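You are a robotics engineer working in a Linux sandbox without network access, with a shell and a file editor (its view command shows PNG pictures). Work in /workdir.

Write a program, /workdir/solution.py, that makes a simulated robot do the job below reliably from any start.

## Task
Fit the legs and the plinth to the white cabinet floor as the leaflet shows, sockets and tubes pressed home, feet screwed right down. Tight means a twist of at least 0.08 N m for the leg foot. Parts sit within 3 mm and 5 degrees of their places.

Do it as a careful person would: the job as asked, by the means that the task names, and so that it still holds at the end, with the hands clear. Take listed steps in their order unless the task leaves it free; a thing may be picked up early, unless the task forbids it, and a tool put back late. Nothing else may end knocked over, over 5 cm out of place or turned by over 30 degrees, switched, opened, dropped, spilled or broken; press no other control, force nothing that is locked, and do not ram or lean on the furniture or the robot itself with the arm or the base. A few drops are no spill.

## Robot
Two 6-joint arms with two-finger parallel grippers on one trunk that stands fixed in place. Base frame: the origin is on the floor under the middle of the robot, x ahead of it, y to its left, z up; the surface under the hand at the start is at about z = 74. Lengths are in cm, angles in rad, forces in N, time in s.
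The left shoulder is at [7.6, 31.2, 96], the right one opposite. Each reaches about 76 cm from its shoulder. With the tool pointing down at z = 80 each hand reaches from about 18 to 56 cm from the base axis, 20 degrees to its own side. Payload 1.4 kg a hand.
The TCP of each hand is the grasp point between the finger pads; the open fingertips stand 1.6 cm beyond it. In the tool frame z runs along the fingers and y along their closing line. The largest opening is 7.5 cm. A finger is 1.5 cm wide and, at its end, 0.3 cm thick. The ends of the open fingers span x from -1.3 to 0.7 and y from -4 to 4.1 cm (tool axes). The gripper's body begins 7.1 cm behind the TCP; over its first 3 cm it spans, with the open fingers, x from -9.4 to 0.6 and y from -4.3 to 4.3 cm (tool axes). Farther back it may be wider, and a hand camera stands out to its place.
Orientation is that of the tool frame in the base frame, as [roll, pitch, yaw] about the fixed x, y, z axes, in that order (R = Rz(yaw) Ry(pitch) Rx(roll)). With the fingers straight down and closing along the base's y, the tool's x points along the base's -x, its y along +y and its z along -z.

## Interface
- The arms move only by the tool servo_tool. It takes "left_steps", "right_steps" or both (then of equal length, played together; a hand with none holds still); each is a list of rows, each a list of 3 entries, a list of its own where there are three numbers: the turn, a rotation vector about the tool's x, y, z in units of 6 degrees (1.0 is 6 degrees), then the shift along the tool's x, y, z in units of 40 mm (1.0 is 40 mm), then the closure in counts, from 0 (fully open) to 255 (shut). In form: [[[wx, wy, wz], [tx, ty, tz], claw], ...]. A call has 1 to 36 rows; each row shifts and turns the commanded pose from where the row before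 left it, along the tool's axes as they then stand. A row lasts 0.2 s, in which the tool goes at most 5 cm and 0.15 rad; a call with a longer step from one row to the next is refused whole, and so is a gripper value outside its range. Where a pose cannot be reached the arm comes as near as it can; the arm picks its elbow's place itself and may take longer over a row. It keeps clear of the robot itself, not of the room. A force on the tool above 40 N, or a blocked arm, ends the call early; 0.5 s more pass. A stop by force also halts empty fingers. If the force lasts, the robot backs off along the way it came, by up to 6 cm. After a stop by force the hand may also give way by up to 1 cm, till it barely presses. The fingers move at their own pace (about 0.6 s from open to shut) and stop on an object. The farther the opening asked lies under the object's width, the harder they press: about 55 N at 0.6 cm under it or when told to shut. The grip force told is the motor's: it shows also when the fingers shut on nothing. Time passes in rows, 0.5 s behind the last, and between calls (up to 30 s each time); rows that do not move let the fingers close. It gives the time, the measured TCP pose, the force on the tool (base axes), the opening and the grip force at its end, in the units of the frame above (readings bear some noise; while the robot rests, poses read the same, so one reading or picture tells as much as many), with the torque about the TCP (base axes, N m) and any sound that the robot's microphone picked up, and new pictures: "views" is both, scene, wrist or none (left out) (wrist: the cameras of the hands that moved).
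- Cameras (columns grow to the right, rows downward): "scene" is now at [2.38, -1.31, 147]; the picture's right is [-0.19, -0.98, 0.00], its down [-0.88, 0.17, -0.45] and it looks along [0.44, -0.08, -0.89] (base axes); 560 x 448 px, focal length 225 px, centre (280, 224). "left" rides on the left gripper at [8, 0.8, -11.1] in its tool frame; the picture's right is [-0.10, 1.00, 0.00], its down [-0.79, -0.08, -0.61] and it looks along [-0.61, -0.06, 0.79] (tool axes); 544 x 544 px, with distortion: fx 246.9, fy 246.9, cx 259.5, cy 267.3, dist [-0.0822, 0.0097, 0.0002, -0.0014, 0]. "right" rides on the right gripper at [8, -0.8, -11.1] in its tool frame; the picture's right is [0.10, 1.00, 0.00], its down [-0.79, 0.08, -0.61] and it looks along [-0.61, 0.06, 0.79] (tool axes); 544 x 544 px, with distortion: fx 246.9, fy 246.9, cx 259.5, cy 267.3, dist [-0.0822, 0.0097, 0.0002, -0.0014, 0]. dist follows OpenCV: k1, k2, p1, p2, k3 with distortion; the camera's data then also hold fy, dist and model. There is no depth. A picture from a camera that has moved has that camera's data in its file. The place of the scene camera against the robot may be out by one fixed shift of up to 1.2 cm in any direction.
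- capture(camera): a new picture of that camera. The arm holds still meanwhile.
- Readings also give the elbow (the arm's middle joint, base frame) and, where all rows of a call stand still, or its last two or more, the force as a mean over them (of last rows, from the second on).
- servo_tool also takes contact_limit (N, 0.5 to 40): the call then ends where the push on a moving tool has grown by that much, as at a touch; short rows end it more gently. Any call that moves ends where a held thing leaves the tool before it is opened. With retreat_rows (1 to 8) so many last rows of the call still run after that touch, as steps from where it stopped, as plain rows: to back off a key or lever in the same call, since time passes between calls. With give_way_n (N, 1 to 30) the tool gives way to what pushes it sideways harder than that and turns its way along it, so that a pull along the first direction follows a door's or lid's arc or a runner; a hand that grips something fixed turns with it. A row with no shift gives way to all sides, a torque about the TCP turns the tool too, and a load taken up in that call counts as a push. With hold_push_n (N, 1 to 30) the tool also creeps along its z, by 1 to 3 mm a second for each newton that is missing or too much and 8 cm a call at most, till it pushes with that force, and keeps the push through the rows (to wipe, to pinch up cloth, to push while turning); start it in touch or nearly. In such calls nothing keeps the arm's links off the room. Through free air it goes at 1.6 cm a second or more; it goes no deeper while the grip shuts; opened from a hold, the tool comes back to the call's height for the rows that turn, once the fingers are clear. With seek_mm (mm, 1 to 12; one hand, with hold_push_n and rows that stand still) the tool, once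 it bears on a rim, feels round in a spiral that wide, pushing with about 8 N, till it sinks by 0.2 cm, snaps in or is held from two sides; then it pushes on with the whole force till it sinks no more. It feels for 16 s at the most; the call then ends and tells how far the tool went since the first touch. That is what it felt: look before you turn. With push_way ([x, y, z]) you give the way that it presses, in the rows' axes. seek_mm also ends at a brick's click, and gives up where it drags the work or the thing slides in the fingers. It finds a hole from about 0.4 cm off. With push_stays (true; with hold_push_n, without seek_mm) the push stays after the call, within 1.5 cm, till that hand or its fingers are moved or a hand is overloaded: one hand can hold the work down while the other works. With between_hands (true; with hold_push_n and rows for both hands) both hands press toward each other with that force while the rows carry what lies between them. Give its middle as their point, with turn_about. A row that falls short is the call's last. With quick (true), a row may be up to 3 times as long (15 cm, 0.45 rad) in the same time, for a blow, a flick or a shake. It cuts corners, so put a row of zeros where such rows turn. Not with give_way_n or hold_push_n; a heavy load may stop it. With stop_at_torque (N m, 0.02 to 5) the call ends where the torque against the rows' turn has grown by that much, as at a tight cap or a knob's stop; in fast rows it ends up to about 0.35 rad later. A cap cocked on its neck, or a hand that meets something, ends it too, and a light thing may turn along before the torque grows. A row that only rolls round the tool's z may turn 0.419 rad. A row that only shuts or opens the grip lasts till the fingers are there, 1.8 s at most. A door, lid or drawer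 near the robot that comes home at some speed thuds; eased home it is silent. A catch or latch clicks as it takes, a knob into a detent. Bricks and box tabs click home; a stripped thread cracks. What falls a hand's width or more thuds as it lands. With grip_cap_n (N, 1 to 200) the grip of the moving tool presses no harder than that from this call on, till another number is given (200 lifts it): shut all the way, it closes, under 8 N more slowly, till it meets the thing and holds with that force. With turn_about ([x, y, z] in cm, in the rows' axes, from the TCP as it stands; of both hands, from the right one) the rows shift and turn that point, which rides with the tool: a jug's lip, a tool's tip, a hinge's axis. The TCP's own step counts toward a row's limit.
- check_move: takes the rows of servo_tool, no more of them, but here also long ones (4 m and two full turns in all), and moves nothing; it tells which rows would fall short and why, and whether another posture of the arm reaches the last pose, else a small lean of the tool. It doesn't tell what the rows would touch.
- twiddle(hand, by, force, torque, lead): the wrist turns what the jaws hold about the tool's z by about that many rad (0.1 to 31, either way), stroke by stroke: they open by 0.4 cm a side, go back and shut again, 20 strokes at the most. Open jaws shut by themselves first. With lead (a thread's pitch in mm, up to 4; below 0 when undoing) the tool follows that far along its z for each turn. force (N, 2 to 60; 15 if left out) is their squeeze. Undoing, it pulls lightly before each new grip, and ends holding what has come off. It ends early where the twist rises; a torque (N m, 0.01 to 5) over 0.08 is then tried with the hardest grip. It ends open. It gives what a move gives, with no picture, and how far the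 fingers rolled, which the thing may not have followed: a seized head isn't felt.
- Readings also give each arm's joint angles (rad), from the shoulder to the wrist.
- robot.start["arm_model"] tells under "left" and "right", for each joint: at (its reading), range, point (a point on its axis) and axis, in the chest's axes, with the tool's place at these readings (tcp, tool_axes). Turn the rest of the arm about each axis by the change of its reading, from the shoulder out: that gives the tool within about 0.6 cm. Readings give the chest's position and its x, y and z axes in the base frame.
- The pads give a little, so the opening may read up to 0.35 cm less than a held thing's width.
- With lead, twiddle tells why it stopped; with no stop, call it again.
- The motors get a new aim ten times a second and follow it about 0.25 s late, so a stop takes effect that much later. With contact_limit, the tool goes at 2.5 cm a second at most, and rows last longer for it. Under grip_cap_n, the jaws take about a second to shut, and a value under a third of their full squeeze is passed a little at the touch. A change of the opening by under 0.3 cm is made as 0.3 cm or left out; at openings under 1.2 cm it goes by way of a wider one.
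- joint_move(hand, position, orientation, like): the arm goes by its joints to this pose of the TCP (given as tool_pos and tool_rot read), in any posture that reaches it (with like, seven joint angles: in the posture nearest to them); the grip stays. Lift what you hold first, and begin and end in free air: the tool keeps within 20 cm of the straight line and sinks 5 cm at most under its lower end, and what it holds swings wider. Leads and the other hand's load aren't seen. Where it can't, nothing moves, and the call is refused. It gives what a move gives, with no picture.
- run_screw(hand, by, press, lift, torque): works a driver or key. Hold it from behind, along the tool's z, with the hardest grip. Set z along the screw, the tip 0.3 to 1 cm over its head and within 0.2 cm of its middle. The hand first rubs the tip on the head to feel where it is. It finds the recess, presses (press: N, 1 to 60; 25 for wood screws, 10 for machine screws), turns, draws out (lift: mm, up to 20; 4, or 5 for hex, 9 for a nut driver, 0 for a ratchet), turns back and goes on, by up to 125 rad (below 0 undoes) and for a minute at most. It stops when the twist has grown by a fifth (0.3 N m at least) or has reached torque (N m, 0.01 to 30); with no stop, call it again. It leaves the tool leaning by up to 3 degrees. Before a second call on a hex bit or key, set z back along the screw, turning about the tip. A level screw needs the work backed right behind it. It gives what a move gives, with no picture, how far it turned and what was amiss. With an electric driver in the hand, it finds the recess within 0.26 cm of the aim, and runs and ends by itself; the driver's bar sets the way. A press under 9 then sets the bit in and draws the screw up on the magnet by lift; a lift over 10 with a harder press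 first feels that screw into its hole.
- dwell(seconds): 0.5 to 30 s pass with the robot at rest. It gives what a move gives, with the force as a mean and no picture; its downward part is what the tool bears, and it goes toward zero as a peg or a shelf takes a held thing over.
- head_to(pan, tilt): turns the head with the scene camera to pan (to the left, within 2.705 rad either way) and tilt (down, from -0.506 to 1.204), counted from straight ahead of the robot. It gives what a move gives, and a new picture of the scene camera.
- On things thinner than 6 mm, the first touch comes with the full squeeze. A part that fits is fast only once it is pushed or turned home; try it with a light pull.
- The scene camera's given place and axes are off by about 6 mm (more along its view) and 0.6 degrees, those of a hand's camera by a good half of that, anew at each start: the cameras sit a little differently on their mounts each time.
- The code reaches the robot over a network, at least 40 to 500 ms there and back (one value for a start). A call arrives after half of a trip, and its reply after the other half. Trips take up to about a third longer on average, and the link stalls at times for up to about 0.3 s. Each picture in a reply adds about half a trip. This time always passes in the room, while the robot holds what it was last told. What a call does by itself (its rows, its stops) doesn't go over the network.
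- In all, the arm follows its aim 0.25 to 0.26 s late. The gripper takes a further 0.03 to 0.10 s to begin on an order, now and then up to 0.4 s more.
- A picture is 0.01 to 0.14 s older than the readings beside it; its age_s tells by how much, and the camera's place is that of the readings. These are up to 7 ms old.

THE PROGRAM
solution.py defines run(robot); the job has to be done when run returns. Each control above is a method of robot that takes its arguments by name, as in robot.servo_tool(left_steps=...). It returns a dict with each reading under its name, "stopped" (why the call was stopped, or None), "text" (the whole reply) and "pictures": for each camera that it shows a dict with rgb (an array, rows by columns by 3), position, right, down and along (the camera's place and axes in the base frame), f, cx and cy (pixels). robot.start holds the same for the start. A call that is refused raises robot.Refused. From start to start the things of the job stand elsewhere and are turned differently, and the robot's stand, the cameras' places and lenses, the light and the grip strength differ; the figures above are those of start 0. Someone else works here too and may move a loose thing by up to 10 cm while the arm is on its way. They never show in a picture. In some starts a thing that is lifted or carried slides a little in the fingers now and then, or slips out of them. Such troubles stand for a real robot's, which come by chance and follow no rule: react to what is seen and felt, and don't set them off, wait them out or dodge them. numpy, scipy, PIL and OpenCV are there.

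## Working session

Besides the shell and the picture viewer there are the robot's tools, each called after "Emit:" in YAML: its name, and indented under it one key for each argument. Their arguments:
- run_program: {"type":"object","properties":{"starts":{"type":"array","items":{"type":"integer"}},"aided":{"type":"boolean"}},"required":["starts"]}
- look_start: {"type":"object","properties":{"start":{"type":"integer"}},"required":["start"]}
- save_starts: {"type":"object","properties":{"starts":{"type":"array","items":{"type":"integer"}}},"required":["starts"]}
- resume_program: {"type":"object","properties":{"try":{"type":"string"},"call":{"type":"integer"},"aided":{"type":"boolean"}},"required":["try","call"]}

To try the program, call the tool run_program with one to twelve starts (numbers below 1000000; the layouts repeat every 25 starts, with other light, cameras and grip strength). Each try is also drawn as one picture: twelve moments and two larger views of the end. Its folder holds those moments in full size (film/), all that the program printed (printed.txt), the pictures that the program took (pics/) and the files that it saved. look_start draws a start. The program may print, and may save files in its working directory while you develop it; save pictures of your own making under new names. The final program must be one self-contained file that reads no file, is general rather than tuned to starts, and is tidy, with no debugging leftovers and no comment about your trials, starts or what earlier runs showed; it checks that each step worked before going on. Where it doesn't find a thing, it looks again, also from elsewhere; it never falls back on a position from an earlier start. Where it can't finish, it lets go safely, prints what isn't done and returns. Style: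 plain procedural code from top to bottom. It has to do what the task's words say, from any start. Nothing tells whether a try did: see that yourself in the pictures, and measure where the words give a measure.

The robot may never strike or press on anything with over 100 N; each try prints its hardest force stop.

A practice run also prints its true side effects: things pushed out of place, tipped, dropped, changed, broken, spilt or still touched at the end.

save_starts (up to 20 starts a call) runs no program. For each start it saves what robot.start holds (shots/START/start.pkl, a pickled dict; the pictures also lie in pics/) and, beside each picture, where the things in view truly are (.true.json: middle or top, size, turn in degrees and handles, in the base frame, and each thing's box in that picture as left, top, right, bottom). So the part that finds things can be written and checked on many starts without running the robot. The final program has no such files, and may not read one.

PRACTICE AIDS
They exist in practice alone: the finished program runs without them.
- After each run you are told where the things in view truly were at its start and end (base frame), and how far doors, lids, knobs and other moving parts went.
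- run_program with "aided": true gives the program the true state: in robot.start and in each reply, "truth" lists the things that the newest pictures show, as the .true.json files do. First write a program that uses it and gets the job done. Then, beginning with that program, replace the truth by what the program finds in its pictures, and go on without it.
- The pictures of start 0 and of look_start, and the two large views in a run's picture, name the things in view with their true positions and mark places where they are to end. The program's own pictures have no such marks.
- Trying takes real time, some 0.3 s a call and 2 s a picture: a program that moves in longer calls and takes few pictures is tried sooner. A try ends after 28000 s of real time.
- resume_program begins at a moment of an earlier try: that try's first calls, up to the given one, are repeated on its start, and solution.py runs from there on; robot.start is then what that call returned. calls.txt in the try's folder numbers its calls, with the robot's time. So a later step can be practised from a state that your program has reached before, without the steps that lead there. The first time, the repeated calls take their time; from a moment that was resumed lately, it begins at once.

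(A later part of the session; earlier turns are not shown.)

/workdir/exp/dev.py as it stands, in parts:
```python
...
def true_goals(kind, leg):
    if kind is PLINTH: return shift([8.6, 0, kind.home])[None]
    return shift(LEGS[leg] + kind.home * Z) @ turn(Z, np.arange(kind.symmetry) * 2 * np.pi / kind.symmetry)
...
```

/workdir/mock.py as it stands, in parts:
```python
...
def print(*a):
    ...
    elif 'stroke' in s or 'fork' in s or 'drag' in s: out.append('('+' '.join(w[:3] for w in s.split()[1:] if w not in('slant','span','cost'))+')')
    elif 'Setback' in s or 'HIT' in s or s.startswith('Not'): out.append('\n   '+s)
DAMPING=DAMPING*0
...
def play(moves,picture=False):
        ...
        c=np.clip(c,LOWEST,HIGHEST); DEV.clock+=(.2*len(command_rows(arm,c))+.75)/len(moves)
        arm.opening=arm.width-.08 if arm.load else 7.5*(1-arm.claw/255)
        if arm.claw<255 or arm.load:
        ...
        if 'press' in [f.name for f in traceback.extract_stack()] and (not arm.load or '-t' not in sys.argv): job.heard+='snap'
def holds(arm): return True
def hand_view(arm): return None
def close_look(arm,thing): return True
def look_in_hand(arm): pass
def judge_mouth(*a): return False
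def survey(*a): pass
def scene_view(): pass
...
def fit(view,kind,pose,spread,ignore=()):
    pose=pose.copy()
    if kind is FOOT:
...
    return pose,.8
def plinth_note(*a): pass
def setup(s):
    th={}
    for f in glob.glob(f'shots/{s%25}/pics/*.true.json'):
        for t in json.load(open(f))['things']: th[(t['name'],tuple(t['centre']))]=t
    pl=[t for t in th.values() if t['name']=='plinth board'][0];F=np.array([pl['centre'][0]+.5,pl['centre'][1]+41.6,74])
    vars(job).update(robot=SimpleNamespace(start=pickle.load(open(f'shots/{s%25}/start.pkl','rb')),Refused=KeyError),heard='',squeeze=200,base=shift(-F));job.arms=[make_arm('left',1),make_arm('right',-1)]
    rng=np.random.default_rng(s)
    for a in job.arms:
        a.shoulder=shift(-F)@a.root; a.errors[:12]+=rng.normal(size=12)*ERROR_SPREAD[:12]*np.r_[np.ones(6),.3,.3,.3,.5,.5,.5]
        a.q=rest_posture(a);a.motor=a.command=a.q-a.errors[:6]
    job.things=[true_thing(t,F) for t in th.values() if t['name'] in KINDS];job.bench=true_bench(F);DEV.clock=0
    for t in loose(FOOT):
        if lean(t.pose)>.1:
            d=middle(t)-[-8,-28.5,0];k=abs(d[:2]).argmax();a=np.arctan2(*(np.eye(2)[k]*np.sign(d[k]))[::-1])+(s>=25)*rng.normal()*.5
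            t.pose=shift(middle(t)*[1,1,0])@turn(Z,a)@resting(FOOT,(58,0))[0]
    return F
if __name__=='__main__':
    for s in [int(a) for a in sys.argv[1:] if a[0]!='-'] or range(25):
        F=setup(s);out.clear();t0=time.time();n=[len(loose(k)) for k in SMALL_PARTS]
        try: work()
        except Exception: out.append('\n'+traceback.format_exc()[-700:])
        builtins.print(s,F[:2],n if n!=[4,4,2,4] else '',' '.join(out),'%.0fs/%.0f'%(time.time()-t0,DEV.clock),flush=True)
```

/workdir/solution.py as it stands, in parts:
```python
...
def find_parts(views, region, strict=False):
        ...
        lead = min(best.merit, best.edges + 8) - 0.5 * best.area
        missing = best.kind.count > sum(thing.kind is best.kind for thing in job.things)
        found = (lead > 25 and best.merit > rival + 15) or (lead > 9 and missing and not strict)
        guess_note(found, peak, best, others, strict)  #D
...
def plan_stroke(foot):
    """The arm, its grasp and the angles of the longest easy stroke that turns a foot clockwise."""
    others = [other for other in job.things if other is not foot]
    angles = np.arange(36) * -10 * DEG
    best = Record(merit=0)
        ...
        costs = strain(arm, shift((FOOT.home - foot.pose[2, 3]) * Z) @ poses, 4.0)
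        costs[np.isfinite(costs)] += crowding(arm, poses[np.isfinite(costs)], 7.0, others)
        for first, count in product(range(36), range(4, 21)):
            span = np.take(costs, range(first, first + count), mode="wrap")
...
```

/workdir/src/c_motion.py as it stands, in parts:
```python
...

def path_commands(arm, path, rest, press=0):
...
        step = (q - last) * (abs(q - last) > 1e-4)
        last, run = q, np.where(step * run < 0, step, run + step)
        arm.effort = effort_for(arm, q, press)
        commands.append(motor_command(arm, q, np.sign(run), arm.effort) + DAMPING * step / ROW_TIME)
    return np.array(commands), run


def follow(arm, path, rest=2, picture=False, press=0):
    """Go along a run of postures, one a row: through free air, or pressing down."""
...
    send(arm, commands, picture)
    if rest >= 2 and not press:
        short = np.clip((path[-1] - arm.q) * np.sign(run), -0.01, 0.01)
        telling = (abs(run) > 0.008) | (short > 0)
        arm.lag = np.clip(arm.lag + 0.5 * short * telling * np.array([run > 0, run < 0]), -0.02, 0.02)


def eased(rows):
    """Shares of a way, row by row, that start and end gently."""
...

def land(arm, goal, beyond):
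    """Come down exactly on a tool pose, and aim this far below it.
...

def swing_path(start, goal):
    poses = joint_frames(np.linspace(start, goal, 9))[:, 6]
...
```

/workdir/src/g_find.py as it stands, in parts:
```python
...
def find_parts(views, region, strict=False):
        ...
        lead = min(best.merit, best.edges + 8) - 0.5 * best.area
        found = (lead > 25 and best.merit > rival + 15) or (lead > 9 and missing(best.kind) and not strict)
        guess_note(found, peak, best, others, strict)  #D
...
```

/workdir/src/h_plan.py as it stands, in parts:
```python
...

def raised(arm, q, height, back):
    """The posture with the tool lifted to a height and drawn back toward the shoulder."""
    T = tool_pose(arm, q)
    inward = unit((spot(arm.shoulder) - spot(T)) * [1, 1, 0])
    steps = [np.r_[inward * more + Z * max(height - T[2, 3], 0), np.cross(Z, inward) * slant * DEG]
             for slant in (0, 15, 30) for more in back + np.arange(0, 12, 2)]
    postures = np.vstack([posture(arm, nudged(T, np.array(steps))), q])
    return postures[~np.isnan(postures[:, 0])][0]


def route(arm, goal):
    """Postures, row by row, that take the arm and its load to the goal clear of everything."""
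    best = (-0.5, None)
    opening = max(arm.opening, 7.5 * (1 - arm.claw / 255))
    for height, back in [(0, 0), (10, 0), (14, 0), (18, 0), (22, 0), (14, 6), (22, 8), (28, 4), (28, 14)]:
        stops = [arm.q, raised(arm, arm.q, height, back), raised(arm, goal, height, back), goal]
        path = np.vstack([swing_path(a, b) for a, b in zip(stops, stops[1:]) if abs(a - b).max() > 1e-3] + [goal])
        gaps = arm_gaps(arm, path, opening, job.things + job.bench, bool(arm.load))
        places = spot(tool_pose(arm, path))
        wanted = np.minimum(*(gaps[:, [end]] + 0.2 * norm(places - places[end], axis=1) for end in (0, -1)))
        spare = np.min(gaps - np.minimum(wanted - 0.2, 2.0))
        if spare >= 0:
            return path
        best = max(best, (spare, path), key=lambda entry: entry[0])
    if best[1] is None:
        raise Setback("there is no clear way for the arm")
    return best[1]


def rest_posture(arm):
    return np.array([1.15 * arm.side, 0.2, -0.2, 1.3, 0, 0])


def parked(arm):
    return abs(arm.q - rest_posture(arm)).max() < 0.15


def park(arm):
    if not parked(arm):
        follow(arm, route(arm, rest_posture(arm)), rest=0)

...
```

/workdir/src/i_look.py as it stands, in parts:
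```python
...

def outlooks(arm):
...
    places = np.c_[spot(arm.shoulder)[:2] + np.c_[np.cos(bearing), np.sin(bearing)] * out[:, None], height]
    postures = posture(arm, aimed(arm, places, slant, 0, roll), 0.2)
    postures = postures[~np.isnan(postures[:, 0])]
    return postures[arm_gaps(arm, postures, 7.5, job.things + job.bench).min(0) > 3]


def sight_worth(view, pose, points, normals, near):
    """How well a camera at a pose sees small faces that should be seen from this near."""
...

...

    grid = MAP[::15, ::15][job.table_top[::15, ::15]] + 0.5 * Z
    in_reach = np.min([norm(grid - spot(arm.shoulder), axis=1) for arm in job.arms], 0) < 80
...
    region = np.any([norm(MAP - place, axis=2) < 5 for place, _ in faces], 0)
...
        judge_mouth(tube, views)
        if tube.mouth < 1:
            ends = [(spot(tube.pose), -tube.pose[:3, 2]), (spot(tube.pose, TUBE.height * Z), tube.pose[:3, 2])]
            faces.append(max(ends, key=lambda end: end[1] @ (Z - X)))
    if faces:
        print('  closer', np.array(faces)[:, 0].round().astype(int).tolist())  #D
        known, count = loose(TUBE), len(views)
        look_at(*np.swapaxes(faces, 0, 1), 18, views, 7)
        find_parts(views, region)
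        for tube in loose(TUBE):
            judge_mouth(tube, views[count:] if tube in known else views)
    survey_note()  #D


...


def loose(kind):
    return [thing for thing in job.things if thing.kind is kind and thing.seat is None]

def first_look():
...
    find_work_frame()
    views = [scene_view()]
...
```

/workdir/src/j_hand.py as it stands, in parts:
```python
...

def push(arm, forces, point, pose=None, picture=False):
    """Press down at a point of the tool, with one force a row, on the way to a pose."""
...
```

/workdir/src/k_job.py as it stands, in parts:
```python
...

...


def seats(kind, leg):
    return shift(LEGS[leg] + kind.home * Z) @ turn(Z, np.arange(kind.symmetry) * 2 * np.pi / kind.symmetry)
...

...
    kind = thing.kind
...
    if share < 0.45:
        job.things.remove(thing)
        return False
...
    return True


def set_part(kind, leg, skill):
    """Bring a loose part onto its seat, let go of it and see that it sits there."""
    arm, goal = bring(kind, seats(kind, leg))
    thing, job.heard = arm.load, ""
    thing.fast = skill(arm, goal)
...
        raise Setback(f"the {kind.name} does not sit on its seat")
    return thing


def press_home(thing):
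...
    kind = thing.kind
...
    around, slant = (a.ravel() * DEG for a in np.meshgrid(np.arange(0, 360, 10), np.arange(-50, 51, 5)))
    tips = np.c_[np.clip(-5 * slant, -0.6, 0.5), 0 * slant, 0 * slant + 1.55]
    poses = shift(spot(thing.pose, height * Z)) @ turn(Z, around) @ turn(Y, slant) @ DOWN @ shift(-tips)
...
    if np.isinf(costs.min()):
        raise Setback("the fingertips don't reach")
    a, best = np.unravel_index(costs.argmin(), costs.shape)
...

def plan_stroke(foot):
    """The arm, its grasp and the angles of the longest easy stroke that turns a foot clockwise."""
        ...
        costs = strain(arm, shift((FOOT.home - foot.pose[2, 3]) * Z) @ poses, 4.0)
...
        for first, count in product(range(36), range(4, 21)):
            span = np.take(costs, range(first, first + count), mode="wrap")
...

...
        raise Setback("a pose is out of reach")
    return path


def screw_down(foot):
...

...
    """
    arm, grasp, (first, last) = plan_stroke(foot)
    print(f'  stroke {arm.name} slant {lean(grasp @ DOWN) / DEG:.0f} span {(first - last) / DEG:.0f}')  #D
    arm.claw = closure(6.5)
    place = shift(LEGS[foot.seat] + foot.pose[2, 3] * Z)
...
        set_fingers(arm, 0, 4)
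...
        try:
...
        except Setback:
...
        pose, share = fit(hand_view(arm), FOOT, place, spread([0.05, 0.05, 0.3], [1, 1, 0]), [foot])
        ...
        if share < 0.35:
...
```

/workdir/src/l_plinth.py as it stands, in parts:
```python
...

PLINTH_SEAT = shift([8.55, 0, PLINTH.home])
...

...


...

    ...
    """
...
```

```bash
cd /workdir; grep -n "def plan_drag\|def with_crowding\|def grasp_table" src/*.py; cat > t.py <<'E'
from ed import *
between('j','def holds','def push','''def holds(arm):
    return abs(arm.opening + 0.08 - arm.width) < min(0.4, arm.width / 2)


def take(plan):
    """Pick a part up as planned; False if a close look calls for a new plan."""
    arm, thing, before = plan.arm, plan.thing, plan.thing.pose
    print(f'take {thing.kind.name} {middle(thing).round()} {arm.name} slant {lean(plan.pick @ DOWN) / DEG:.0f} moves {plan.moves} cost {plan.cost:.0f}')  #D
    arm.claw = closure(plan.opening)
    travel(arm, shift(HOVER * Z) @ plan.pick, picture=True)
    if not close_look(arm, thing):
        return False
    change = step_to(before, thing.pose)[3:]
    if thing.kind.symmetry > 4:
        change -= before[:3, 2] * (before[:3, 2] @ change)
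    pick = shift(middle(thing)) @ turn(change) @ shift(-spot(before, thing.kind.middle)) @ plan.pick
    land(arm, pick, 0)
    set_fingers(arm, 0, 4)
    print(f'  shut {arm.opening}', mmdeg(step_to(pick, tool_pose(arm))))  #D
    job.things.remove(thing)
    arm.width, arm.grip = plan.width, shift(spot(inv(tool_pose(arm)) @ pick) * [1, 0, 1]) @ plan.grip
    if not holds(arm):
        set_fingers(arm, plan.opening, 3)
        raise Setback(f"the fingers missed the {thing.kind.name}")
    arm.load = thing
    follow(arm, upward_path(arm, HOVER), rest=0)
    return True


def let_go(arm, rise=HOVER):
    """Open the fingers and draw the hand up, ready for a picture."""
    thing = arm.load
    thing.pose, arm.load = load_pose(arm), None
    job.things.append(thing)
    set_fingers(arm, arm.width + 1.3, 3)
    follow(arm, upward_path(arm, rise), picture=True)


def hold_over(arm, place, rise):
    """Carry the load to this height over a place, and see how it sits in the fingers."""
    travel(arm, shift(rise * Z) @ place @ inv(arm.grip), picture=True)
    if not holds(arm):
        raise Setback(f"the {arm.load.kind.name} slipped in the fingers")
    look_in_hand(arm)


def put_down(arm, place):
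    thing = arm.load
    land(arm, place @ inv(arm.grip), 0.2)
    let_go(arm)
    thing.pose = place


def set_aside(arm):
    """Put the load down wherever that is easiest."""
    follow(arm, upward_path(arm, 2), rest=0)
    places = PLINTH_STANDS if arm.load.kind is PLINTH else way_stations(arm.load)
    poses, arm.width = places @ inv(arm.grip), arm.opening + 0.08
    place = places[with_crowding(strain(arm, poses, HOVER), arm, poses, arm.width + 1.3, all_but(arm.load)).argmin()]
    hold_over(arm, place, HOVER)
    put_down(arm, place)


def drag(plan):
    """Draw a far part nearer with the shut fingertips, and find it again."""
    arm, thing, before = plan.arm, plan.thing, middle(plan.thing)
    print(f'drag {thing.kind.name} {before.round()} {plan.stroke.round()} slant {lean(plan.start @ DOWN) / DEG:.0f} cost {plan.cost:.0f}')  #D
    arm.claw = closure(5)
    travel(arm, shift((HOVER + 2) * Z) @ plan.start, picture=True)
    if close_look(arm, thing):
        start, arm.claw = shift(middle(thing) - before) @ plan.start, closure(0)
        land(arm, start, 0)
        follow(arm, straight_path(arm, shift(plan.stroke) @ start, int(3 * norm(plan.stroke))))
        thing.pose = shift(plan.stroke) @ thing.pose
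        follow(arm, upward_path(arm, HOVER), rest=0)
        survey([], middle(thing) - plan.stroke / 3, 11)


def bring(kind, goals):
    """Bring one of the loose parts of a kind over one of the goals; gives the arm and that goal."""
    candidates = loose(kind)
    for _ in range(10):
        plans = [plan_carry(thing, goals) for thing in candidates]
        drags = [plan_drag(thing) for thing in candidates] if all(plan.cost > TOUCH_COST for plan in plans) else []
        plan = min(plans + drags, key=lambda plan: plan.cost, default=Record(cost=np.inf))
        if np.isinf(plan.cost):
            raise Setback(f"there is no {kind.name} that can be taken")
        candidates = [plan.thing]
        if plan in drags:
            drag(plan)
            candidates = loose(kind)
        elif take(plan):
            hold_over(plan.arm, plan.place, kind.entry + 2 if plan.moves == 1 else HOVER)
            if plan.moves == 1:
                print(f'  hover slant {lean(tool_pose(plan.arm) @ DOWN) / DEG:.0f} v{DEV.n - 1} q', plan.arm.motor)  #D
                return plan.arm, plan.place
            put_down(plan.arm, plan.place)
    raise Setback(f"the {kind.name} can't be brought to its place")


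''')
between('i','def outlooks','def sight_worth','''def outlooks(arm):
    """Postures, new ones each time and clear of all that is known, from which the hand's camera sees the table."""
    bearing, out, height, slant, roll = job.dice.uniform([-1.1, 24, 8, -20, -80], [1.1, 68, 25, 45, 80], (4000, 5)).T
    places = np.c_[spot(arm.shoulder)[:2] + np.c_[np.cos(bearing), np.sin(bearing)] * out[:, None], height]
    postures = posture(arm, aimed(arm, places, slant, 0, roll), 0.2)
    postures = postures[~np.isnan(postures[:, 0])]
    return postures[arm_gaps(arm, postures, 7.5, job.things + job.bench).min(0) > 3]


''')
between('i','def survey','def loose','''def survey(views, centre=(0, 0, 0), radius=np.inf):
    """Find the loose parts round a place anew, with a closer look at what is in doubt."""
    def within(points):
        return norm((points - centre)[..., :2], axis=-1) < radius

    grid = MAP[::15, ::15][job.table_top[::15, ::15]] + 0.5 * Z
    in_reach = np.min([norm(grid - spot(arm.shoulder), axis=1) for arm in job.arms], 0) < 80
    look_at(grid[in_reach & within(grid) & (grid[:, 0] < 32) & (abs(grid[:, 1]) < 58)], Z, min(2 * radius, 32), views, 9)
    stale = [thing for kind in SMALL_PARTS for thing in loose(kind) if within(middle(thing))]
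    job.things = [thing for thing in job.things if thing not in stale]
    kept = loose(TUBE)
    faces = [(place, Z) for place in find_parts(views, job.table_top & widened(within(MAP), 2), strict=True)]
    region = np.any([norm(MAP - place, axis=2) < 5 for place, _ in faces], 0)
    for tube in (tube for tube in loose(TUBE) if tube not in kept):
        judge_mouth(tube, views)
        if tube.mouth < 1:
            ends = [(spot(tube.pose), -tube.pose[:3, 2]), (spot(tube.pose, TUBE.height * Z), tube.pose[:3, 2])]
            faces.append(max(ends, key=lambda end: end[1] @ (Z - X)))
    if faces:
        print('  closer', np.array(faces)[:, 0].round().astype(int).tolist())  #D
        known, count = loose(TUBE), len(views)
        look_at(*np.swapaxes(faces, 0, 1), 18, views, 7)
        find_parts(views, region)
        for tube in loose(TUBE):
            judge_mouth(tube, views[count:] if tube in known else views)
    survey_note()  #D


def missing(kind):
    return sum(thing.kind is kind for thing in job.things) < kind.count


''')
sub('g','''        missing = best.kind.count > sum(thing.kind is best.kind for thing in job.things)
''','')
sub('g','lead > 9 and missing and','lead > 9 and missing(best.kind) and')
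sub('i','''def first_look():
    find_work_frame()''','''def first_look():
    job.things, job.bench = [], []
    find_work_frame()''')

between('k','def set_part','def plan_stroke','''def inspect(thing, leg, views):
    """See that a part sits on its seat, and how deep; else it counts as lost."""
    kind = thing.kind
    seat = max(seats(kind, leg), key=lambda seat: seat[:3, 0] @ thing.pose[:3, 0])
    fits = [fit(view, kind, shift(height * Z) @ seat, spread([0.07, 0.07, 0.3], [1.5, 1.5, 4]), [thing])
            for view in views for height in np.arange(0, kind.entry, 0.6)]
    pose, share = max(fits, key=lambda entry: entry[1], default=(seat, 0))
    print(f'  SET {kind.name} {leg} fast {thing.fast} v{DEV.n - 1} {share:.2f}', mmdeg(step_to(seat, pose)), versus(kind, seat))  #D
    if share < 0.45:
        job.things.remove(thing)
        return False
    thing.fast = thing.fast and pose[2, 3] < kind.home + 0.3
    thing.seat, thing.pose = leg, seat if thing.fast else pose
    return True


def set_part(kind, leg, skill):
    """Bring a loose part onto its seat, let go of it and see that it sits there."""
    arm, goal = bring(kind, seats(kind, leg))
    thing, job.heard = arm.load, ""
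    thing.fast = skill(arm, goal)
    let_go(arm, HOVER + 4 * (kind is CLIP))
    if not inspect(thing, leg, [hand_view(arm)]):
        raise Setback(f"the {kind.name} does not sit on its seat")
    return thing


def press_home(thing):
    """Press a socket by its plate, or a tube or a clip by its rim, with both fingertips till it is home."""
    kind = thing.kind
    height, opening, forces = {SOCKET: (1.25, 4.7, FIRM_PRESS), TUBE: (TUBE.height, 2.55, FIRM_PRESS),
                               CLIP: (1.6, 3.5, [4, 7, 10])}[kind]
    around, slant = (a.ravel() * DEG for a in np.meshgrid(np.arange(0, 360, 10), np.arange(-50, 51, 5)))
    tips = np.c_[np.clip(-5 * slant, -0.6, 0.5), 0 * slant, 0 * slant + 1.55]
    poses = shift(spot(thing.pose, height * Z)) @ turn(Z, around) @ turn(Y, slant) @ DOWN @ shift(-tips)
    drawbacks = 4 * slant ** 2 + 20 * (kind is CLIP) * np.sin(around) ** 4
    costs = np.array([with_crowding(strain(arm, poses, HOVER) + drawbacks + parked(arm), arm, poses, opening,
                                    all_but(thing)) for arm in job.arms])
    if np.isinf(costs.min()):
        raise Setback("the fingertips don't reach")
    a, best = np.unravel_index(costs.argmin(), costs.shape)
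    arm, rise, job.heard = job.arms[a], HOVER + 4 * (kind is CLIP), ""
    travel(arm, shift(rise * Z) @ poses[best], rest=0)
    set_fingers(arm, opening, picture=kind is TUBE)
    thing.mouth = min(thing.mouth, 0.5)
    if kind is TUBE and judge_mouth(thing, [hand_view(arm)]):
        thing.seat = None
        raise Setback("the leg tube is upside down")
    print(f'  tips slant {slant[best] / DEG:.0f} mouth {thing.mouth:.1f}')  #D
    aim = poses[best]
    for _ in range(5):
        land(arm, shift(0.3 * Z) @ aim, 0)
        aside = spot(inv(poses[best]) @ tool_pose(arm))[1]
        if abs(aside) < 0.12:
            break
        aim = aim @ shift(-0.6 * aside * Y)
    press(arm, shift((kind.home - thing.pose[2, 3]) * Z) @ poses[best], tips[best], forces)
    follow(arm, upward_path(arm, rise), picture=True)
    thing.presses += 1
    thing.fast = "snap" in job.heard or kind is CLIP or thing.presses > 2
    if inspect(thing, thing.seat, [hand_view(arm)]) and thing.pose[2, 3] > kind.home + kind.entry - 0.2:
        thing.seat = None
    if not thing.fast or thing not in job.things:
        raise Setback(f"the {kind.name} has not gone home")


''')
sub('k','def seats(','FIRM_PRESS = [6, 14, 20, 25, 29, 32]\n\n\ndef seats(')
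sub('k','''    others = [other for other in job.things if other is not foot]
''','')
sub('k','''        costs[np.isfinite(costs)] += crowding(arm, poses[np.isfinite(costs)], 7.0, others)
''','''        costs = with_crowding(costs, arm, poses, 7.0, all_but(foot))
''')
between('k','def screw_down',None,'''def stroke_path(arm, place, grasp, first, last, lead=0.0):
    """Postures that take a grasp round a foot from one angle to another, rising by lead in each turn."""
    speeds = np.minimum(*[np.arange(1, abs(first - last) / 0.13 + 4)[::way] for way in (1, -1)]).clip(0, 3)
    turned = (last - first) * np.r_[0, np.cumsum(speeds) / speeds.sum()]
    path = posture(arm, shift(np.outer(turned / (2 * np.pi) * lead, Z)) @ place @ turn(Z, first + turned) @ grasp, -0.1)
    if np.isnan(path).any():
        raise Setback("a pose is out of reach")
    return path


def screw_down(foot):
    """Turn a foot stroke by stroke, till it is right down and has withstood two more strokes.

    The fingers squeeze lightly: they slip at about 0.3 N m, well before they could lever the leg out.
    """
    arm, grasp, (first, last) = plan_stroke(foot)
    print(f'  stroke {arm.name} slant {lean(grasp @ DOWN) / DEG:.0f} span {(first - last) / DEG:.0f}')  #D
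    arm.claw = closure(6.5)
    place = shift(LEGS[foot.seat] + foot.pose[2, 3] * Z)
    start, withstood, free_twists = min(first, last + angle_left(foot)), 0, []
    travel(arm, shift(1.8 * Z) @ place @ turn(Z, start) @ grasp)
    land(arm, place @ turn(Z, start) @ grasp, 0)
    job.squeeze = 10
    for _ in range(int(8 * 2 * np.pi / (first - last))):
        set_fingers(arm, 0, 4)
        a = step_to(place @ turn(Z, start) @ grasp, tool_pose(arm)), arm.opening, arm.reply[arm.name + '_grip_force']  #D
        try:
            follow(arm, stroke_path(arm, place, grasp, start, last, PITCH), rest=1, press=3)
            twist = arm.reply[arm.name + "_moment"][2]
        except Setback:
            twist = np.inf
        b = step_to(place @ turn(Z, last) @ grasp, tool_pose(arm)), arm.opening, twist, round((start - last) / DEG)  #D
        set_fingers(arm, 6.5, 2)
        start = min(first, last + angle_left(foot, start - last))
        follow(arm, stroke_path(arm, place, grasp, last, start), picture=True)
        pose, share = fit(hand_view(arm), FOOT, place, spread([0.05, 0.05, 0.3], [1, 1, 0]), [foot])
        print(f'    v{DEV.n - 1} shut', mmdeg(a[0])[:-15], *a[1:], 'end', mmdeg(b[0]), *b[1:], f'z {pose[2, 3]:.2f} {share:.2f}', versus(FOOT, pose))  #D
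        if share < 0.35:
            job.things.remove(foot)
            raise Setback("the leg foot is not in its tube")
        foot.pose = place = shift(LEGS[foot.seat] + pose[2, 3] * Z)
        if pose[2, 3] > FOOT.home + 0.18:
            free_twists.append(twist)
        elif twist > np.median(free_twists[-5:] or 0.1) + 0.1:
            withstood += 1
        if withstood == 2:
            job.squeeze, foot.fast = 200, True
            follow(arm, upward_path(arm, HOVER), rest=0)
            return
    raise Setback("the leg foot does not get tight")


def angle_left(foot, turned=0.0):
    """How far a foot has yet to be turned, with a good bit to spare."""
    return max((foot.pose[2, 3] - FOOT.home) / PITCH * 2 * np.pi - turned, 0) + 50 * DEG


''')
between('l','    places = np.array([plinth.pose','    if np.isinf(costs','''    places = np.array([plinth.pose, shift(X) @ PLINTH_SEAT, PLINTH_SEAT])
    costs = strain(arm, places[:, None] @ grasps, LEG_HEIGHT + 1.5).mean(0) + (heading / (20 * DEG)) ** 2
    for place in places[::2]:
        costs = with_crowding(costs, arm, place @ grasps, openings + 0.8, all_but(plinth))
''')
sub('l','shift([8.6, 0,','shift([8.55, 0,')
between('l','def fork_misses',None,'''def fork_misses(pose):
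    """By how much each end of the plinth misses a pose; it lies the deeper in a fork the wider that is."""
    return np.array([step_to(pose @ inv(arm.grip), tool_pose(arm))[:3] + 2 * arm.side * (arm.opening - arm.fork) * Y
                     for arm in job.arms])


def bear(plinth, pose, rows, free=True):
    """Carry the plinth between both hands straight to a pose; gives by how much each end misses it.

    What the joints fall short by in free air is added to later commands.
    """
    poses = nudged(plinth.pose, np.outer(np.r_[0, eased(rows)], step_to(plinth.pose, pose)))
    paths = {arm: posture(arm, poses @ inv(arm.grip), -0.1) for arm in job.arms}
    if any(np.isnan(path).any() for path in paths.values()):
        raise Setback("a pose is out of reach")
    play({arm: path_commands(arm, path, 1)[0] + arm.trim for arm, path in paths.items()})
    plinth.pose, misses = pose, fork_misses(pose)
    plinth_note(plinth, pose, misses)  #D
    if misses[1, 1] - misses[0, 1] > 1.5:
        job.things.remove(plinth)
        raise Setback("the plinth slipped from the hands")
    for arm, path in paths.items():
        arm.trim += 0.7 * free * (path[-1] - arm.q)
    return misses


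def centre_plinth(plinth):
    for _ in range(6):
        if abs(fork_misses(plinth.pose)[:, 1].mean()) > 0.1:
            bear(plinth, plinth.pose, 1)


def hook_on(plinth):
    """Draw the plinth's back against the tabs and let its slots down on them; tells whether they went on."""
    above = shift((PLINTH.entry + 0.6) * Z) @ PLINTH_SEAT
    for aside, pull in [(0, 0.15), (0, 0.35), (0.2, 0.25), (-0.2, 0.25), (0.4, 0.25), (-0.4, 0.25), (0, 0.55)]:
        for ahead, rows in [(1.0, 10), (0.7, 2), (0.4, 2)]:
            bear(plinth, shift([ahead, aside, ahead]) @ above, rows)
        centre_plinth(plinth)
        bear(plinth, shift([-pull, aside, 0]) @ above, 4, free=False)
        if bear(plinth, shift([-pull, aside, -1.6]) @ above, 7, free=False)[:, 2].max() < 0.55:
            bear(plinth, shift(0.5 * Z) @ PLINTH_SEAT, 5)
            centre_plinth(plinth)
            return bear(plinth, shift(-0.4 * Z) @ PLINTH_SEAT, 5, free=False)[:, 2].max() < 1.5
    return False


def hang_plinth(plinth):
    for arm in sorted(job.arms, key=parked):
        plan_fork(arm, plinth)
        arm.claw = closure(arm.fork + 1.5)
        follow(arm, route(arm, posture(arm, shift(HOVER * Z) @ plinth.pose @ inv(arm.grip), 0)), picture=True)
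        close_look(arm, plinth)
    stand = plinth.pose
    for arm in job.arms:
        land(arm, stand @ inv(arm.grip), 0)
        arm.trim = np.zeros(6)
    for arm in job.arms:
        arm.claw = closure(arm.fork)
    clamp([0, 0, 0, 0.2, 0.4, 0.6, 0.8, 1, 1])
    plinth_note(plinth, stand, fork_misses(stand))  #D
    give = np.clip(np.diff(fork_misses(stand)[:, 1]) / 2, -0.7, 0.7)
    for arm in job.arms:
        arm.grip = arm.grip @ shift(arm.side * give * Y)
    way = [shift((LEG_HEIGHT + 1.5) * Z) @ pose for pose in (stand, shift(X) @ PLINTH_SEAT)]
    for pose in way:
        bear(plinth, pose, 16)
    hooked = hook_on(plinth)
    for pose in [] if hooked else way[::-1] + [stand]:
        bear(plinth, pose, 16)
    clamp([0.7, 0.4, 0.1, 0, 0])
    for arm in job.arms:
        arm.claw = closure(arm.fork + 0.8)
    clamp([0, 0, 0])
    fits = []
    for arm in job.arms:
        follow(arm, upward_path(arm, HOVER), picture=True)
        fits.append(fit(hand_view(arm), PLINTH, plinth.pose, spread([0.3, 0.2, 0.3], [1, 2, 1]), [plinth]))
        print(f'  SET plinth {hooked} v{DEV.n - 1} {fits[-1][1]:.2f}', mmdeg(step_to(PLINTH_SEAT, fits[-1][0])), versus(PLINTH, PLINTH_SEAT))  #D
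    for arm, (pose, share) in zip(job.arms, fits):
        slot = [0, 10.5 * arm.side, 4]
        if share < 0.35 or abs(spot(pose, slot) - spot(PLINTH_SEAT, slot))[::2].max() > 0.4:
            raise Setback("the plinth's slots are not on the tabs")
    plinth.seat, plinth.fast, plinth.pose = 0, True, PLINTH_SEAT


def fit_plinth():
    if not any(abs(middle(plinth)[:2]).max() < 12 for plinth in loose(PLINTH)):
        put_down(*bring(PLINTH, PLINTH_STANDS))
    hang_plinth(loose(PLINTH)[0])


''')
between('c','def path_commands','def eased','''def path_commands(arm, path, rest, press=0):
    """Motor commands from a run's first posture on, and how far each joint goes at last without turning back."""
    commands, last, run = [], path[0], np.zeros(6)
    for q in list(path[1:]) + [path[-1]] * rest:
        step = (q - last) * (abs(q - last) > 1e-4)
        last, run = q, np.where(step * run < 0, step, run + step)
        arm.effort = effort_for(arm, q, press)
        commands.append(motor_command(arm, q, np.sign(run), arm.effort) + DAMPING * step / ROW_TIME)
    return np.array(commands), run


def follow(arm, path, rest=2, picture=False, press=0):
    """Go along a run of postures, one a row: through free air, or pressing down."""
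    commands, run = path_commands(arm, np.vstack([arm.q, path]), rest, press)
    send(arm, commands, picture)
    if rest >= 2 and not press:
        short = np.clip((path[-1] - arm.q) * np.sign(run), -0.01, 0.01)
        telling = (abs(run) > 0.008) | (short > 0)
        arm.lag = np.clip(arm.lag + 0.5 * short * telling * np.array([run > 0, run < 0]), -0.02, 0.02)


''')
open('src/z_run.py','w').write('''# ---------------------------------------------------------------- the job

def seated(kind, leg):
    return next((thing for thing in job.things if thing.kind is kind and thing.seat == leg), None)


def fitted(kind, leg):
    return bool(seated(kind, leg)) and seated(kind, leg).fast


def fit_part(kind, leg):
    if kind is PLINTH:
        return fit_plinth()
    skill, finish = {SOCKET: (set_socket, press_home), TUBE: (set_tube, press_home),
                     CLIP: (set_clip, press_home), FOOT: (set_foot, screw_down)}[kind]
    thing = seated(kind, leg) or set_part(kind, leg, skill)
    if not thing.fast:
        finish(thing)


def sunk(arm):
    """Whether the load has already gone into a seat."""
    kind, place = arm.load.kind, spot(load_pose(arm))
    return norm((LEGS - place)[:, :2], axis=1).min() < 0.6 and place[2] < kind.home + kind.entry - 0.3


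def free_hands():
    """Let go safely of whatever the hands hold, and draw them up."""
    job.squeeze = 200
    for arm in job.arms:
        arm.thrust = 0
        if arm.opening < 0.12:
            arm.load = None
        if arm.load and sunk(arm):
            let_go(arm, HOVER + 4)
        elif arm.load:
            set_aside(arm)
        elif job.bench and not parked(arm):
            set_fingers(arm, arm.opening + 1.0, 3)
            follow(arm, upward_path(arm, max(14 - tool_pose(arm)[2, 3], 0)), rest=0)


def recover(kind, leg, thorough):
    """After a setback: free the hands and find out anew where things are."""
    busy = [arm for arm in job.arms if not parked(arm)]
    place = spot(tool_pose(busy[0])) if busy else LEGS[leg]
    for arm in busy:
        arm.shunned.append(arm.motor)
    free_hands()
    if kind is PLINTH:
        if missing(PLINTH) or thorough:
            job.things = [thing for thing in job.things if thing.kind is not PLINTH]
            views = [scene_view()]
            look_at(place * [1, 1, 0] + plane_grid(*[np.arange(-12, 13, 6)] * 2, 3).reshape(-1, 3), Z, 32, views, 3)
            pose = find_plinth(views)
            job.things += [] if pose is None else [make_thing(PLINTH, pose)]
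        return
    views = []
    if not seated(kind, leg) and norm((place - LEGS[leg])[:2]) < 6:
        job.things = [thing for thing in job.things if thing.seat is not None or norm((middle(thing) - LEGS[leg])[:2]) > 3]
        look_at(LEGS[[leg]] + (kind.home + kind.height) * Z, Z, 14, views, 2)
        job.things.append(make_thing(kind, seats(kind, leg)[0]))
        inspect(job.things[-1], leg, views)
    if not seated(kind, leg):
        if missing(kind):
            survey(views, place, 14)
        if missing(kind) or thorough:
            survey(views + [scene_view()])


def persist(kind, leg):
    """Fit one part, with a fresh look and a fresh plan after each setback."""
    for arm in job.arms:
        arm.shunned = []
    for attempt in range(10):
        try:
            if attempt:
                recover(kind, leg, thorough=attempt % 3 == 0)
            fit_part(kind, leg)
        except Setback as why:
            print(f"Setback with {kind.name} {leg + 1}: {why}")
        if fitted(kind, leg):
            return True
    return False


def work():
    steps = [(kind, leg) for kind in SMALL_PARTS + [PLINTH] for leg in range(kind.count)]
    while steps and (fitted(*steps[0]) or persist(*steps[0])):
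        steps.pop(0)
    for _ in range(3):
        try:
            if steps:
                free_hands()
            for arm in job.arms:
                park(arm)
        except Setback as why:
            print(f"Setback in clearing the hands: {why}")
    print("Not done: " + ", ".join(f"{kind.name} {leg + 1}" for kind, leg in steps) if steps else "All parts are fitted.")


def run(robot):
    robot = Spy(robot)  #D
    vars(job).update(robot=robot, things=[], bench=[], whites={}, heard="", squeeze=200, dice=np.random.default_rng(0))
    job.arms = [make_arm("left", 1), make_arm("right", -1)]
    for _ in range(3):
        try:
            first_look()
        except Setback as why:
            print(f"Setback in looking round: {why}")
        else:
            return work()
    print("Not done: no part is fitted.")
''')
sub('mock.py',"arm.load.kind.width-.1","arm.width-.08")
sub('mock.py',"'SETBACK' in s","'Setback' in s")
sub('mock.py',"""def fit(view,kind,pose,spread,ignore=()):
    if kind is FOOT: pose=pose.copy();pose[2,3]=max(pose[2,3]-.15,FOOT.home)""","""def look_at(*a): pass
def fit(view,kind,pose,spread,ignore=()):
    pose=pose.copy()
    if kind is FOOT:
        pose[2,3]=9.6 if ignore[0].seat is None else max(pose[2,3]-.15,FOOT.home)
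        for a in job.arms: a.reply[a.name+'_moment']=[0,0,.3*(pose[2,3]==FOOT.home)]
    else: pose[2,3]=kind.home""")
E
python3 t.py; (python3 mock.py `seq 0 12` > v/m1.txt 2>&1 & python3 mock.py `seq 13 24` > v/m2.txt 2>&1; wait); cat v/m1.txt v/m2.txt > v/mock.txt; wc v/mock.txt; sed -E 's/ \((rig|lef)[^)]*\)//g; s/ [STCFB][rl][0-9]+\/([0-9]|1[0-9])(>[0-9]+)?\b//g' v/mock.txt | uniq -c | cut -c1-250 | head -90
```

```text
src/d_parts.py:126:def grasp_table(*sets):
src/h_plan.py:130:def with_crowding(costs, arm, T, opening, things):
src/h_plan.py:212:def plan_drag(thing):
  357  3836 23255 v/mock.txt
      1 0 [ 49.5 -14. ]  
      1    HIT leg socket -0.2 ['bring', 'take', 'land', 'follow', 'send']>0 Tl0/20 Tl40/27 
      1 Traceback (most recent call last):
      1   File "/workdir/mock.py", line 62, in <module>
      1     try: work()
      1          ~~~~^^
      1   File "<string>", line 2158, in work
      1   File "<string>", line 2148, in persist
      1   File "<string>", line 2082, in fit_part
      1   File "<string>", line 2067, in fit_plinth
      1   File "<string>", line 2027, in hang_plinth
      1   File "<string>", line 1954, in plan_fork
      1 AttributeError: 'Record' object has no attribute 'width'
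      1  17s/1220
      1 1 [44.5  1. ]  
      1    HIT leg tube -1.4 ['set_part', 'bring', 'take', 'follow', 'send']>50 
      1    HIT block -0.3 ['bring', 'take', 'land', 'follow', 'send'] 
      1    Setback with plinth clip 1: there is no clear way for the arm 
      1    HIT robot's trunk -0.6 ['recover', 'free_hands', 'set_aside', 'follow', 'send'] 
      1    HIT robot's trunk -1.5 ['set_aside', 'hold_over', 'travel', 'follow', 'send'] 
     10    Setback with plinth board 1: there is no clear way for the arm 
      3    Setback in clearing the hands: there is no clear way for the arm 
      1    Not done: plinth board 1 17s/1246
      1 2 [49.5 -4. ]  Tl15/20 (pli cli [19 -8. 2.] [-3 0. 0.] 45 33) Cr45/176 
      1    HIT plinth clip -0.3 ['bring', 'take', 'land', 'follow', 'send'] 
      1    HIT cabinet floor -0.3 ['set_part', 'bring', 'take', 'land', 'send'] 
      1    HIT cabinet floor -0.3 ['set_part', 'bring', 'take', 'follow', 'send']>45 
      1    HIT plinth clip -0.2 ['fit_part', 'set_part', 'let_go', 'set_fingers', 'send'] 
      1    HIT plinth clip -0.2 ['fit_part', 'set_part', 'let_go', 'follow', 'send'] 
     10    Setback with plinth board 1: there is no clear way for the arm 
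      3    Setback in clearing the hands: there is no clear way for the arm 
      1    Not done: plinth board 1 20s/1218
      1 3 [ 44.5 -14. ]  
      1    HIT leg socket -0.3 ['bring', 'take', 'land', 'follow', 'send']>0 
      1    HIT leg foot -0.2 ['bring', 'take', 'land', 'follow', 'send']>10 
      1 Traceback (most recent call last):
      1   File "/workdir/mock.py", line 62, in <module>
      1     try: work()
      1          ~~~~^^
      1   File "<string>", line 2158, in work
      1   File "<string>", line 2148, in persist
      1   File "<string>", line 2082, in fit_part
      1   File "<string>", line 2067, in fit_plinth
      1   File "<string>", line 2027, in hang_plinth
      1   File "<string>", line 1954, in plan_fork
      1 AttributeError: 'Record' object has no attribute 'width'
      1  17s/1177
      1 4 [44.5 -9. ] [4, 4, 2, 3] 
     10    Setback with leg foot 4: there is no leg foot that can be taken 
      1    Not done: leg foot 4, plinth board 1 13s/954
      1 5 [44.5 -9. ]  
      1    HIT leg socket -0.2 ['bring', 'take', 'land', 'follow', 'send']>0 
      1    HIT leg socket -0.3 ['bring', 'take', 'land', 'follow', 'send']>0 Tl10/20 Tl20/21 Fr13/20>60 
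      1 Traceback (most recent call last):
      1   File "/workdir/mock.py", line 62, in <module>
      1     try: work()
      1          ~~~~^^
      1   File "<string>", line 2158, in work
      1   File "<string>", line 2148, in persist
      1   File "<string>", line 2082, in fit_part
      1   File "<string>", line 2067, in fit_plinth
      1   File "<string>", line 2027, in hang_plinth
      1   File "<string>", line 1954, in plan_fork
      1 AttributeError: 'Record' object has no attribute 'width'
      1  17s/1246
      1 6 [ 44.5 -14. ]  Tl50/23 
      1 Traceback (most recent call last):
      1   File "/workdir/mock.py", line 62, in <module>
      1     try: work()
      1          ~~~~^^
      1   File "<string>", line 2158, in work
      1   File "<string>", line 2148, in persist
      1   File "<string>", line 2082, in fit_part
      1   File "<string>", line 2067, in fit_plinth
      1   File "<string>", line 2027, in hang_plinth
      1   File "<string>", line 1954, in plan_fork
      1 AttributeError: 'Record' object has no attribute 'width'
      1  17s/1248
      1 7 [ 54.5 -14. ]  Tl5/20 Tl25/21 (leg tub [20 24. 2.] [-7 6. 0.] 50 27) Tl50/23 (leg tub [26 34. 2.] [-7 -6. 0.] 70 45) (leg tub [19 28. 2.] [-9 -2. 0.] 50 18) Tl40/23 Cr40/22 (pli cli [ 20. -36 2.] [-1 3. 0.] 55 109) (pli cli [ 18. -33 2.] [-
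      9    Setback with plinth clip 2: a pose is out of reach (pli cli [ 11. -27 2.] [-4 8. 0.] 30 18) 
      1    Setback with plinth clip 2: a pose is out of reach 
      1    Not done: plinth clip 2, leg foot 1, leg foot 2, leg foot 3, leg foot 4, plinth board 1 22s/614
      1 8 [44.5 -4. ]  
      1    HIT leg socket -0.2 ['bring', 'take', 'land', 'follow', 'send']>0 Tl0/21 
      1    HIT plinth board -0.2 ['bring', 'take', 'land', 'follow', 'send']>40 
      1 Traceback (most recent call last):
      1   File "/workdir/mock.py", line 62, in <module>
      1     try: work()
      1          ~~~~^^
      1   File "<string>", line 2158, in work
```

```bash
cd /workdir; cat > t.py <<'E'
from ed import *
sub('l','PLINTH.width','PLINTH.high[0]',0)
between('c','def land(','def swing_path','''def land(arm, goal, beyond=0.0, height=1.2):
    """Come down exactly on a tool pose from a height, and aim this far beyond it.

    The hand halts half way, with every joint on its way there, to see how far they lag.
    """
    q, above = posture(arm, shift(np.outer([0, height], Z)) @ goal, 0)
    if np.isnan(q + above).any():
        raise Setback("a pose is out of reach")
    way = np.where(q < above, -1, 1)
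    run_up = way * np.maximum(RUN_UP - abs(q - above), 0)
    approach = q - np.outer([1, 0.85, 0.65, 0.5, 0.45], q - above) - np.outer([1, 0.8, 0.5, 0.33, 0.25], run_up)
    for _ in range(2):
        hop = upward_path(arm, max(goal[2, 3] + 0.85 * height - tool_pose(arm)[2, 3], 0))
        shares = eased(int(norm(spot(tool_pose(arm, hop[-1])) - spot(goal) - 0.85 * height * Z) / 0.8) + 2)
        follow(arm, np.vstack([hop[2:], hop[-1] + np.outer(shares, approach[0] - hop[-1]), approach]))
        if np.all((arm.q - q) * way < 0.15 * RUN_UP):
            break
    heights = np.r_[height / 3, height / 4, np.arange(height / 8, -beyond, -0.3), -beyond]
    path = posture(arm, shift(np.outer(heights, Z)) @ goal, -0.05)
    send(arm, path[~np.isnan(path[:, 0])] + arm.command - arm.q)


''')
sub('j','land(arm, pick, 0)','land(arm, pick, height=3)')
sub('j','land(arm, start, 0)','land(arm, start, height=3)')
sub('j','shift((HOVER + 2) * Z) @ plan.start','shift(HOVER * Z) @ plan.start')
sub('k','@ aim, 0)','@ aim)')
sub('k','@ grasp, 0)','@ grasp, height=2.5)')
sub('k','shift(1.8 * Z) @ place','shift(2.7 * Z) @ place')
between('h','def raised','def rest_posture','''def raised(arm, q, height, back):
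    """The posture with the tool lifted to a height and drawn back toward the shoulder, or the nearest such."""
    T = tool_pose(arm, q)
    inward = unit((spot(arm.shoulder) - spot(T)) * [1, 1, 0])
    changes = sorted(product(range(-6, 12, 2), range(0, 50, 7)), key=lambda change: abs(change[0]) + change[1] / 6)
    steps = [np.r_[inward * (back + more) + Z * max(height - T[2, 3], 0), np.cross(Z, inward) * slant * DEG]
             for more, slant in changes]
    postures = np.vstack([posture(arm, nudged(T, np.array(steps))), q])
    return postures[~np.isnan(postures[:, 0])][0] if height else q


def detours(arm, goal):
    """Runs of postures to pass on the way to a goal: the plain ones first, then random ones."""
    for height, back in [(0, 0), (10, 0), (14, 0), (18, 0), (22, 0), (14, 6), (22, 8), (28, 4)]:
        yield [raised(arm, q, height, back) for q in (arm.q, goal)]
    for _ in range(80):
        first, last = (raised(arm, q, *job.dice.uniform([6, -8], [28, 12])) for q in (arm.q, goal))
        between = first + (last - first) * job.dice.uniform(size=6)
        yield [first, raised(arm, between, *job.dice.uniform([14, -15], [32, 10])), last]


def route(arm, goal):
    """Postures, row by row, that take the arm and its load to the goal clear of everything."""
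    best = (-0.8, None)
    opening = max(arm.opening, 7.5 * (1 - arm.claw / 255))
    for detour in detours(arm, goal):
        stops = [arm.q] + detour + [goal]
        path = np.vstack([arm.q] + [swing_path(a, b) for a, b in zip(stops, stops[1:]) if abs(a - b).max() > 1e-3])
        gaps = arm_gaps(arm, path, opening, job.things + job.bench, bool(arm.load))
        places = spot(tool_pose(arm, path))
        wanted = np.minimum(*(gaps[:, [end]] + 0.2 * norm(places - places[end], axis=1) for end in (0, -1)))
        spare = np.min(gaps - np.minimum(wanted - 0.2, 2.0))
        best = max(best, (spare, path), key=lambda entry: entry[0])
        if spare >= 0:
            break
    if best[1] is None:
        raise Setback("there is no clear way for the arm")
    return np.vstack([best[1][1:], goal])


''')
between('h','def plan_drag',None,'''def hardship(thing, step):
    """How hard a part would be to take if it lay this step from where it is."""
    moved, grasps = make_thing(thing.kind, shift(step) @ thing.pose), thing.kind.grasps
    costs = [with_crowding(row, arm, moved.pose @ grasps.poses, grasps.widths + 1.5, all_but(thing) + [moved])
             for arm, row in zip(job.arms, reach_costs(thing.kind, moved.pose[None], HOVER)[0])]
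    out = min(norm((middle(moved) - spot(arm.shoulder))[:2]) for arm in job.arms)
    return min(np.min(costs), 20) + 2 * max(out - 60, 0)


def plan_drag(thing):
    """The easiest stroke of the shut fingertips that draws a far part to where it can be taken."""
    arm = min(job.arms, key=lambda arm: norm(middle(thing) - spot(arm.shoulder)))
    inward = (spot(arm.shoulder) - middle(thing)) * [1, 1, 0]
    edges = apply(thing.pose, thing.kind.edges[::3, :3])
    behind, aside, height = (a.ravel() for a in np.meshgrid(np.arange(-4, 6, 0.5), np.arange(-3, 3.1, 1.5), [0.6, 1.2, 1.8]))
    slant, roll = (a.ravel() for a in np.meshgrid(np.arange(20, 71, 5), [0, -45, 45, -75, 75, -100, 100]))
    best = Record(thing=thing, cost=np.inf)
    for length, swerve in product([10, 7, 4] if norm(inward) > 56 else [], range(-100, 101, 25)):
        way = spot(turn(Z, swerve * DEG), unit(inward))
        swept = edges + np.outer(np.arange(1, length + 1), way)[:, None] + 0.5 * Z
        drawback = hardship(thing, (length - 1) * way)
        if drawback > best.cost or gaps_to(all_but(thing), swept, 0).min() < 0.2:
            continue
        tips = middle(thing) * [1, 1, 0] + np.c_[-behind, aside, height + edges[:, 2].min()] @ [way, np.cross(Z, way), Z]
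        ahead = distance(thing.kind.shape, apply(inv(thing.pose), tips[:, None] + np.outer(np.arange(0, 2.6, 0.1), way)))
        biting = (ahead[:, 0] > 0.6) & (ahead.min(1) < -0.1)
        poses = (aimed(arm, tips[biting, None], slant, 0, roll) @ shift(-1.6 * Z)).reshape(-1, 4, 4)
        costs = np.repeat((aside ** 2 + 2 * height ** 2)[biting], len(slant)) + drawback + strain(arm, poses, HOVER) / 3
        costs = with_crowding(costs, arm, poses, 0, all_but(thing) + [thing])
        for later in (shift(share * length * way) @ poses for share in (0.5, 1)):
            costs = with_crowding(costs + strain(arm, later, HOVER) / 20, arm, later, 0, all_but(thing))
        if costs.min(initial=np.inf) < best.cost:
            best = Record(thing=thing, cost=costs.min(), arm=arm, start=poses[costs.argmin()], stroke=length * way)
    return best


''')
sub('j','arm.claw = closure(5)','arm.claw = closure(3)')
E
python3 t.py
cat > mk.sh <<'E'
#!/bin/bash
# mock runs on two processors, condensed
L=("$@"); [ ${#L[@]} = 0 ] && L=(`seq 0 24`); n=$(( (${#L[@]}+1)/2 ))
(python3 mock.py ${L[@]:0:$n} > v/m1.txt 2>&1 & python3 mock.py ${L[@]:$n} > v/m2.txt 2>&1; wait); cat v/m1.txt v/m2.txt > v/mock.txt
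sed -E "s/ \((rig|lef)[^)]*\)//g; s/ [STCFB][rl][0-9]+\/([0-9]|[12][0-9])(>[0-9]+)?\b//g; s/'//g; s/, follow, send//" v/mock.txt | uniq -c | sed -E 's/^ +1 //' | cut -c1-250 | head -${N:-80}
E
chmod +x mk.sh; ./mk.sh
```

```text
0 [ 49.5 -14. ]  
Traceback (most recent call last):
  File "/workdir/mock.py", line 62, in <module>
    try: work()
         ~~~~^^
  File "<string>", line 2178, in work
  File "<string>", line 2168, in persist
  File "<string>", line 2105, in fit_part
  File "<string>", line 1835, in set_part
  File "<string>", line 1712, in bring
  File "<string>", line 1630, in take
  File "<string>", line 1264, in travel
  File "<string>", line 1254, in park
  File "<string>", line 1229, in route
  File "<string>", line 1220, in detours
  File "<string>", line 1220, in <genexpr>
AttributeError: Record object has no attribute dice
 5s/152
1 [44.5  1. ]  
   HIT leg tube -1.4 [set_part, bring, take]>50 
Traceback (most recent call last):
  File "/workdir/mock.py", line 62, in <module>
    try: work()
         ~~~~^^
  File "<string>", line 2178, in work
  File "<string>", line 2168, in persist
  File "<string>", line 2105, in fit_part
  File "<string>", line 1835, in set_part
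  File "<string>", line 1712, in bring
  File "<string>", line 1630, in take
  File "<string>", line 1265, in travel
  File "<string>", line 1229, in route
  File "<string>", line 1220, in detours
  File "<string>", line 1220, in <genexpr>
AttributeError: Record object has no attribute dice
 9s/236
2 [49.5 -4. ]  
Traceback (most recent call last):
  File "/workdir/mock.py", line 62, in <module>
    try: work()
         ~~~~^^
  File "<string>", line 2178, in work
  File "<string>", line 2168, in persist
  File "<string>", line 2105, in fit_part
  File "<string>", line 1835, in set_part
  File "<string>", line 1713, in bring
  File "<string>", line 1661, in hold_over
  File "<string>", line 1265, in travel
  File "<string>", line 1229, in route
  File "<string>", line 1220, in detours
  File "<string>", line 1220, in <genexpr>
AttributeError: Record object has no attribute dice
 9s/259
3 [ 44.5 -14. ]  17s/1242
4 [44.5 -9. ] [4, 4, 2, 3] 
Traceback (most recent call last):
  File "/workdir/mock.py", line 62, in <module>
    try: work()
         ~~~~^^
  File "<string>", line 2178, in work
  File "<string>", line 2168, in persist
  File "<string>", line 2105, in fit_part
  File "<string>", line 1835, in set_part
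  File "<string>", line 1712, in bring
  File "<string>", line 1630, in take
  File "<string>", line 1265, in travel
  File "<string>", line 1229, in route
  File "<string>", line 1220, in detours
  File "<string>", line 1220, in <genexpr>
AttributeError: Record object has no attribute dice
 6s/169
5 [44.5 -9. ]  
Traceback (most recent call last):
  File "/workdir/mock.py", line 62, in <module>
    try: work()
         ~~~~^^
  File "<string>", line 2178, in work
  File "<string>", line 2168, in persist
  File "<string>", line 2105, in fit_part
  File "<string>", line 1835, in set_part
```

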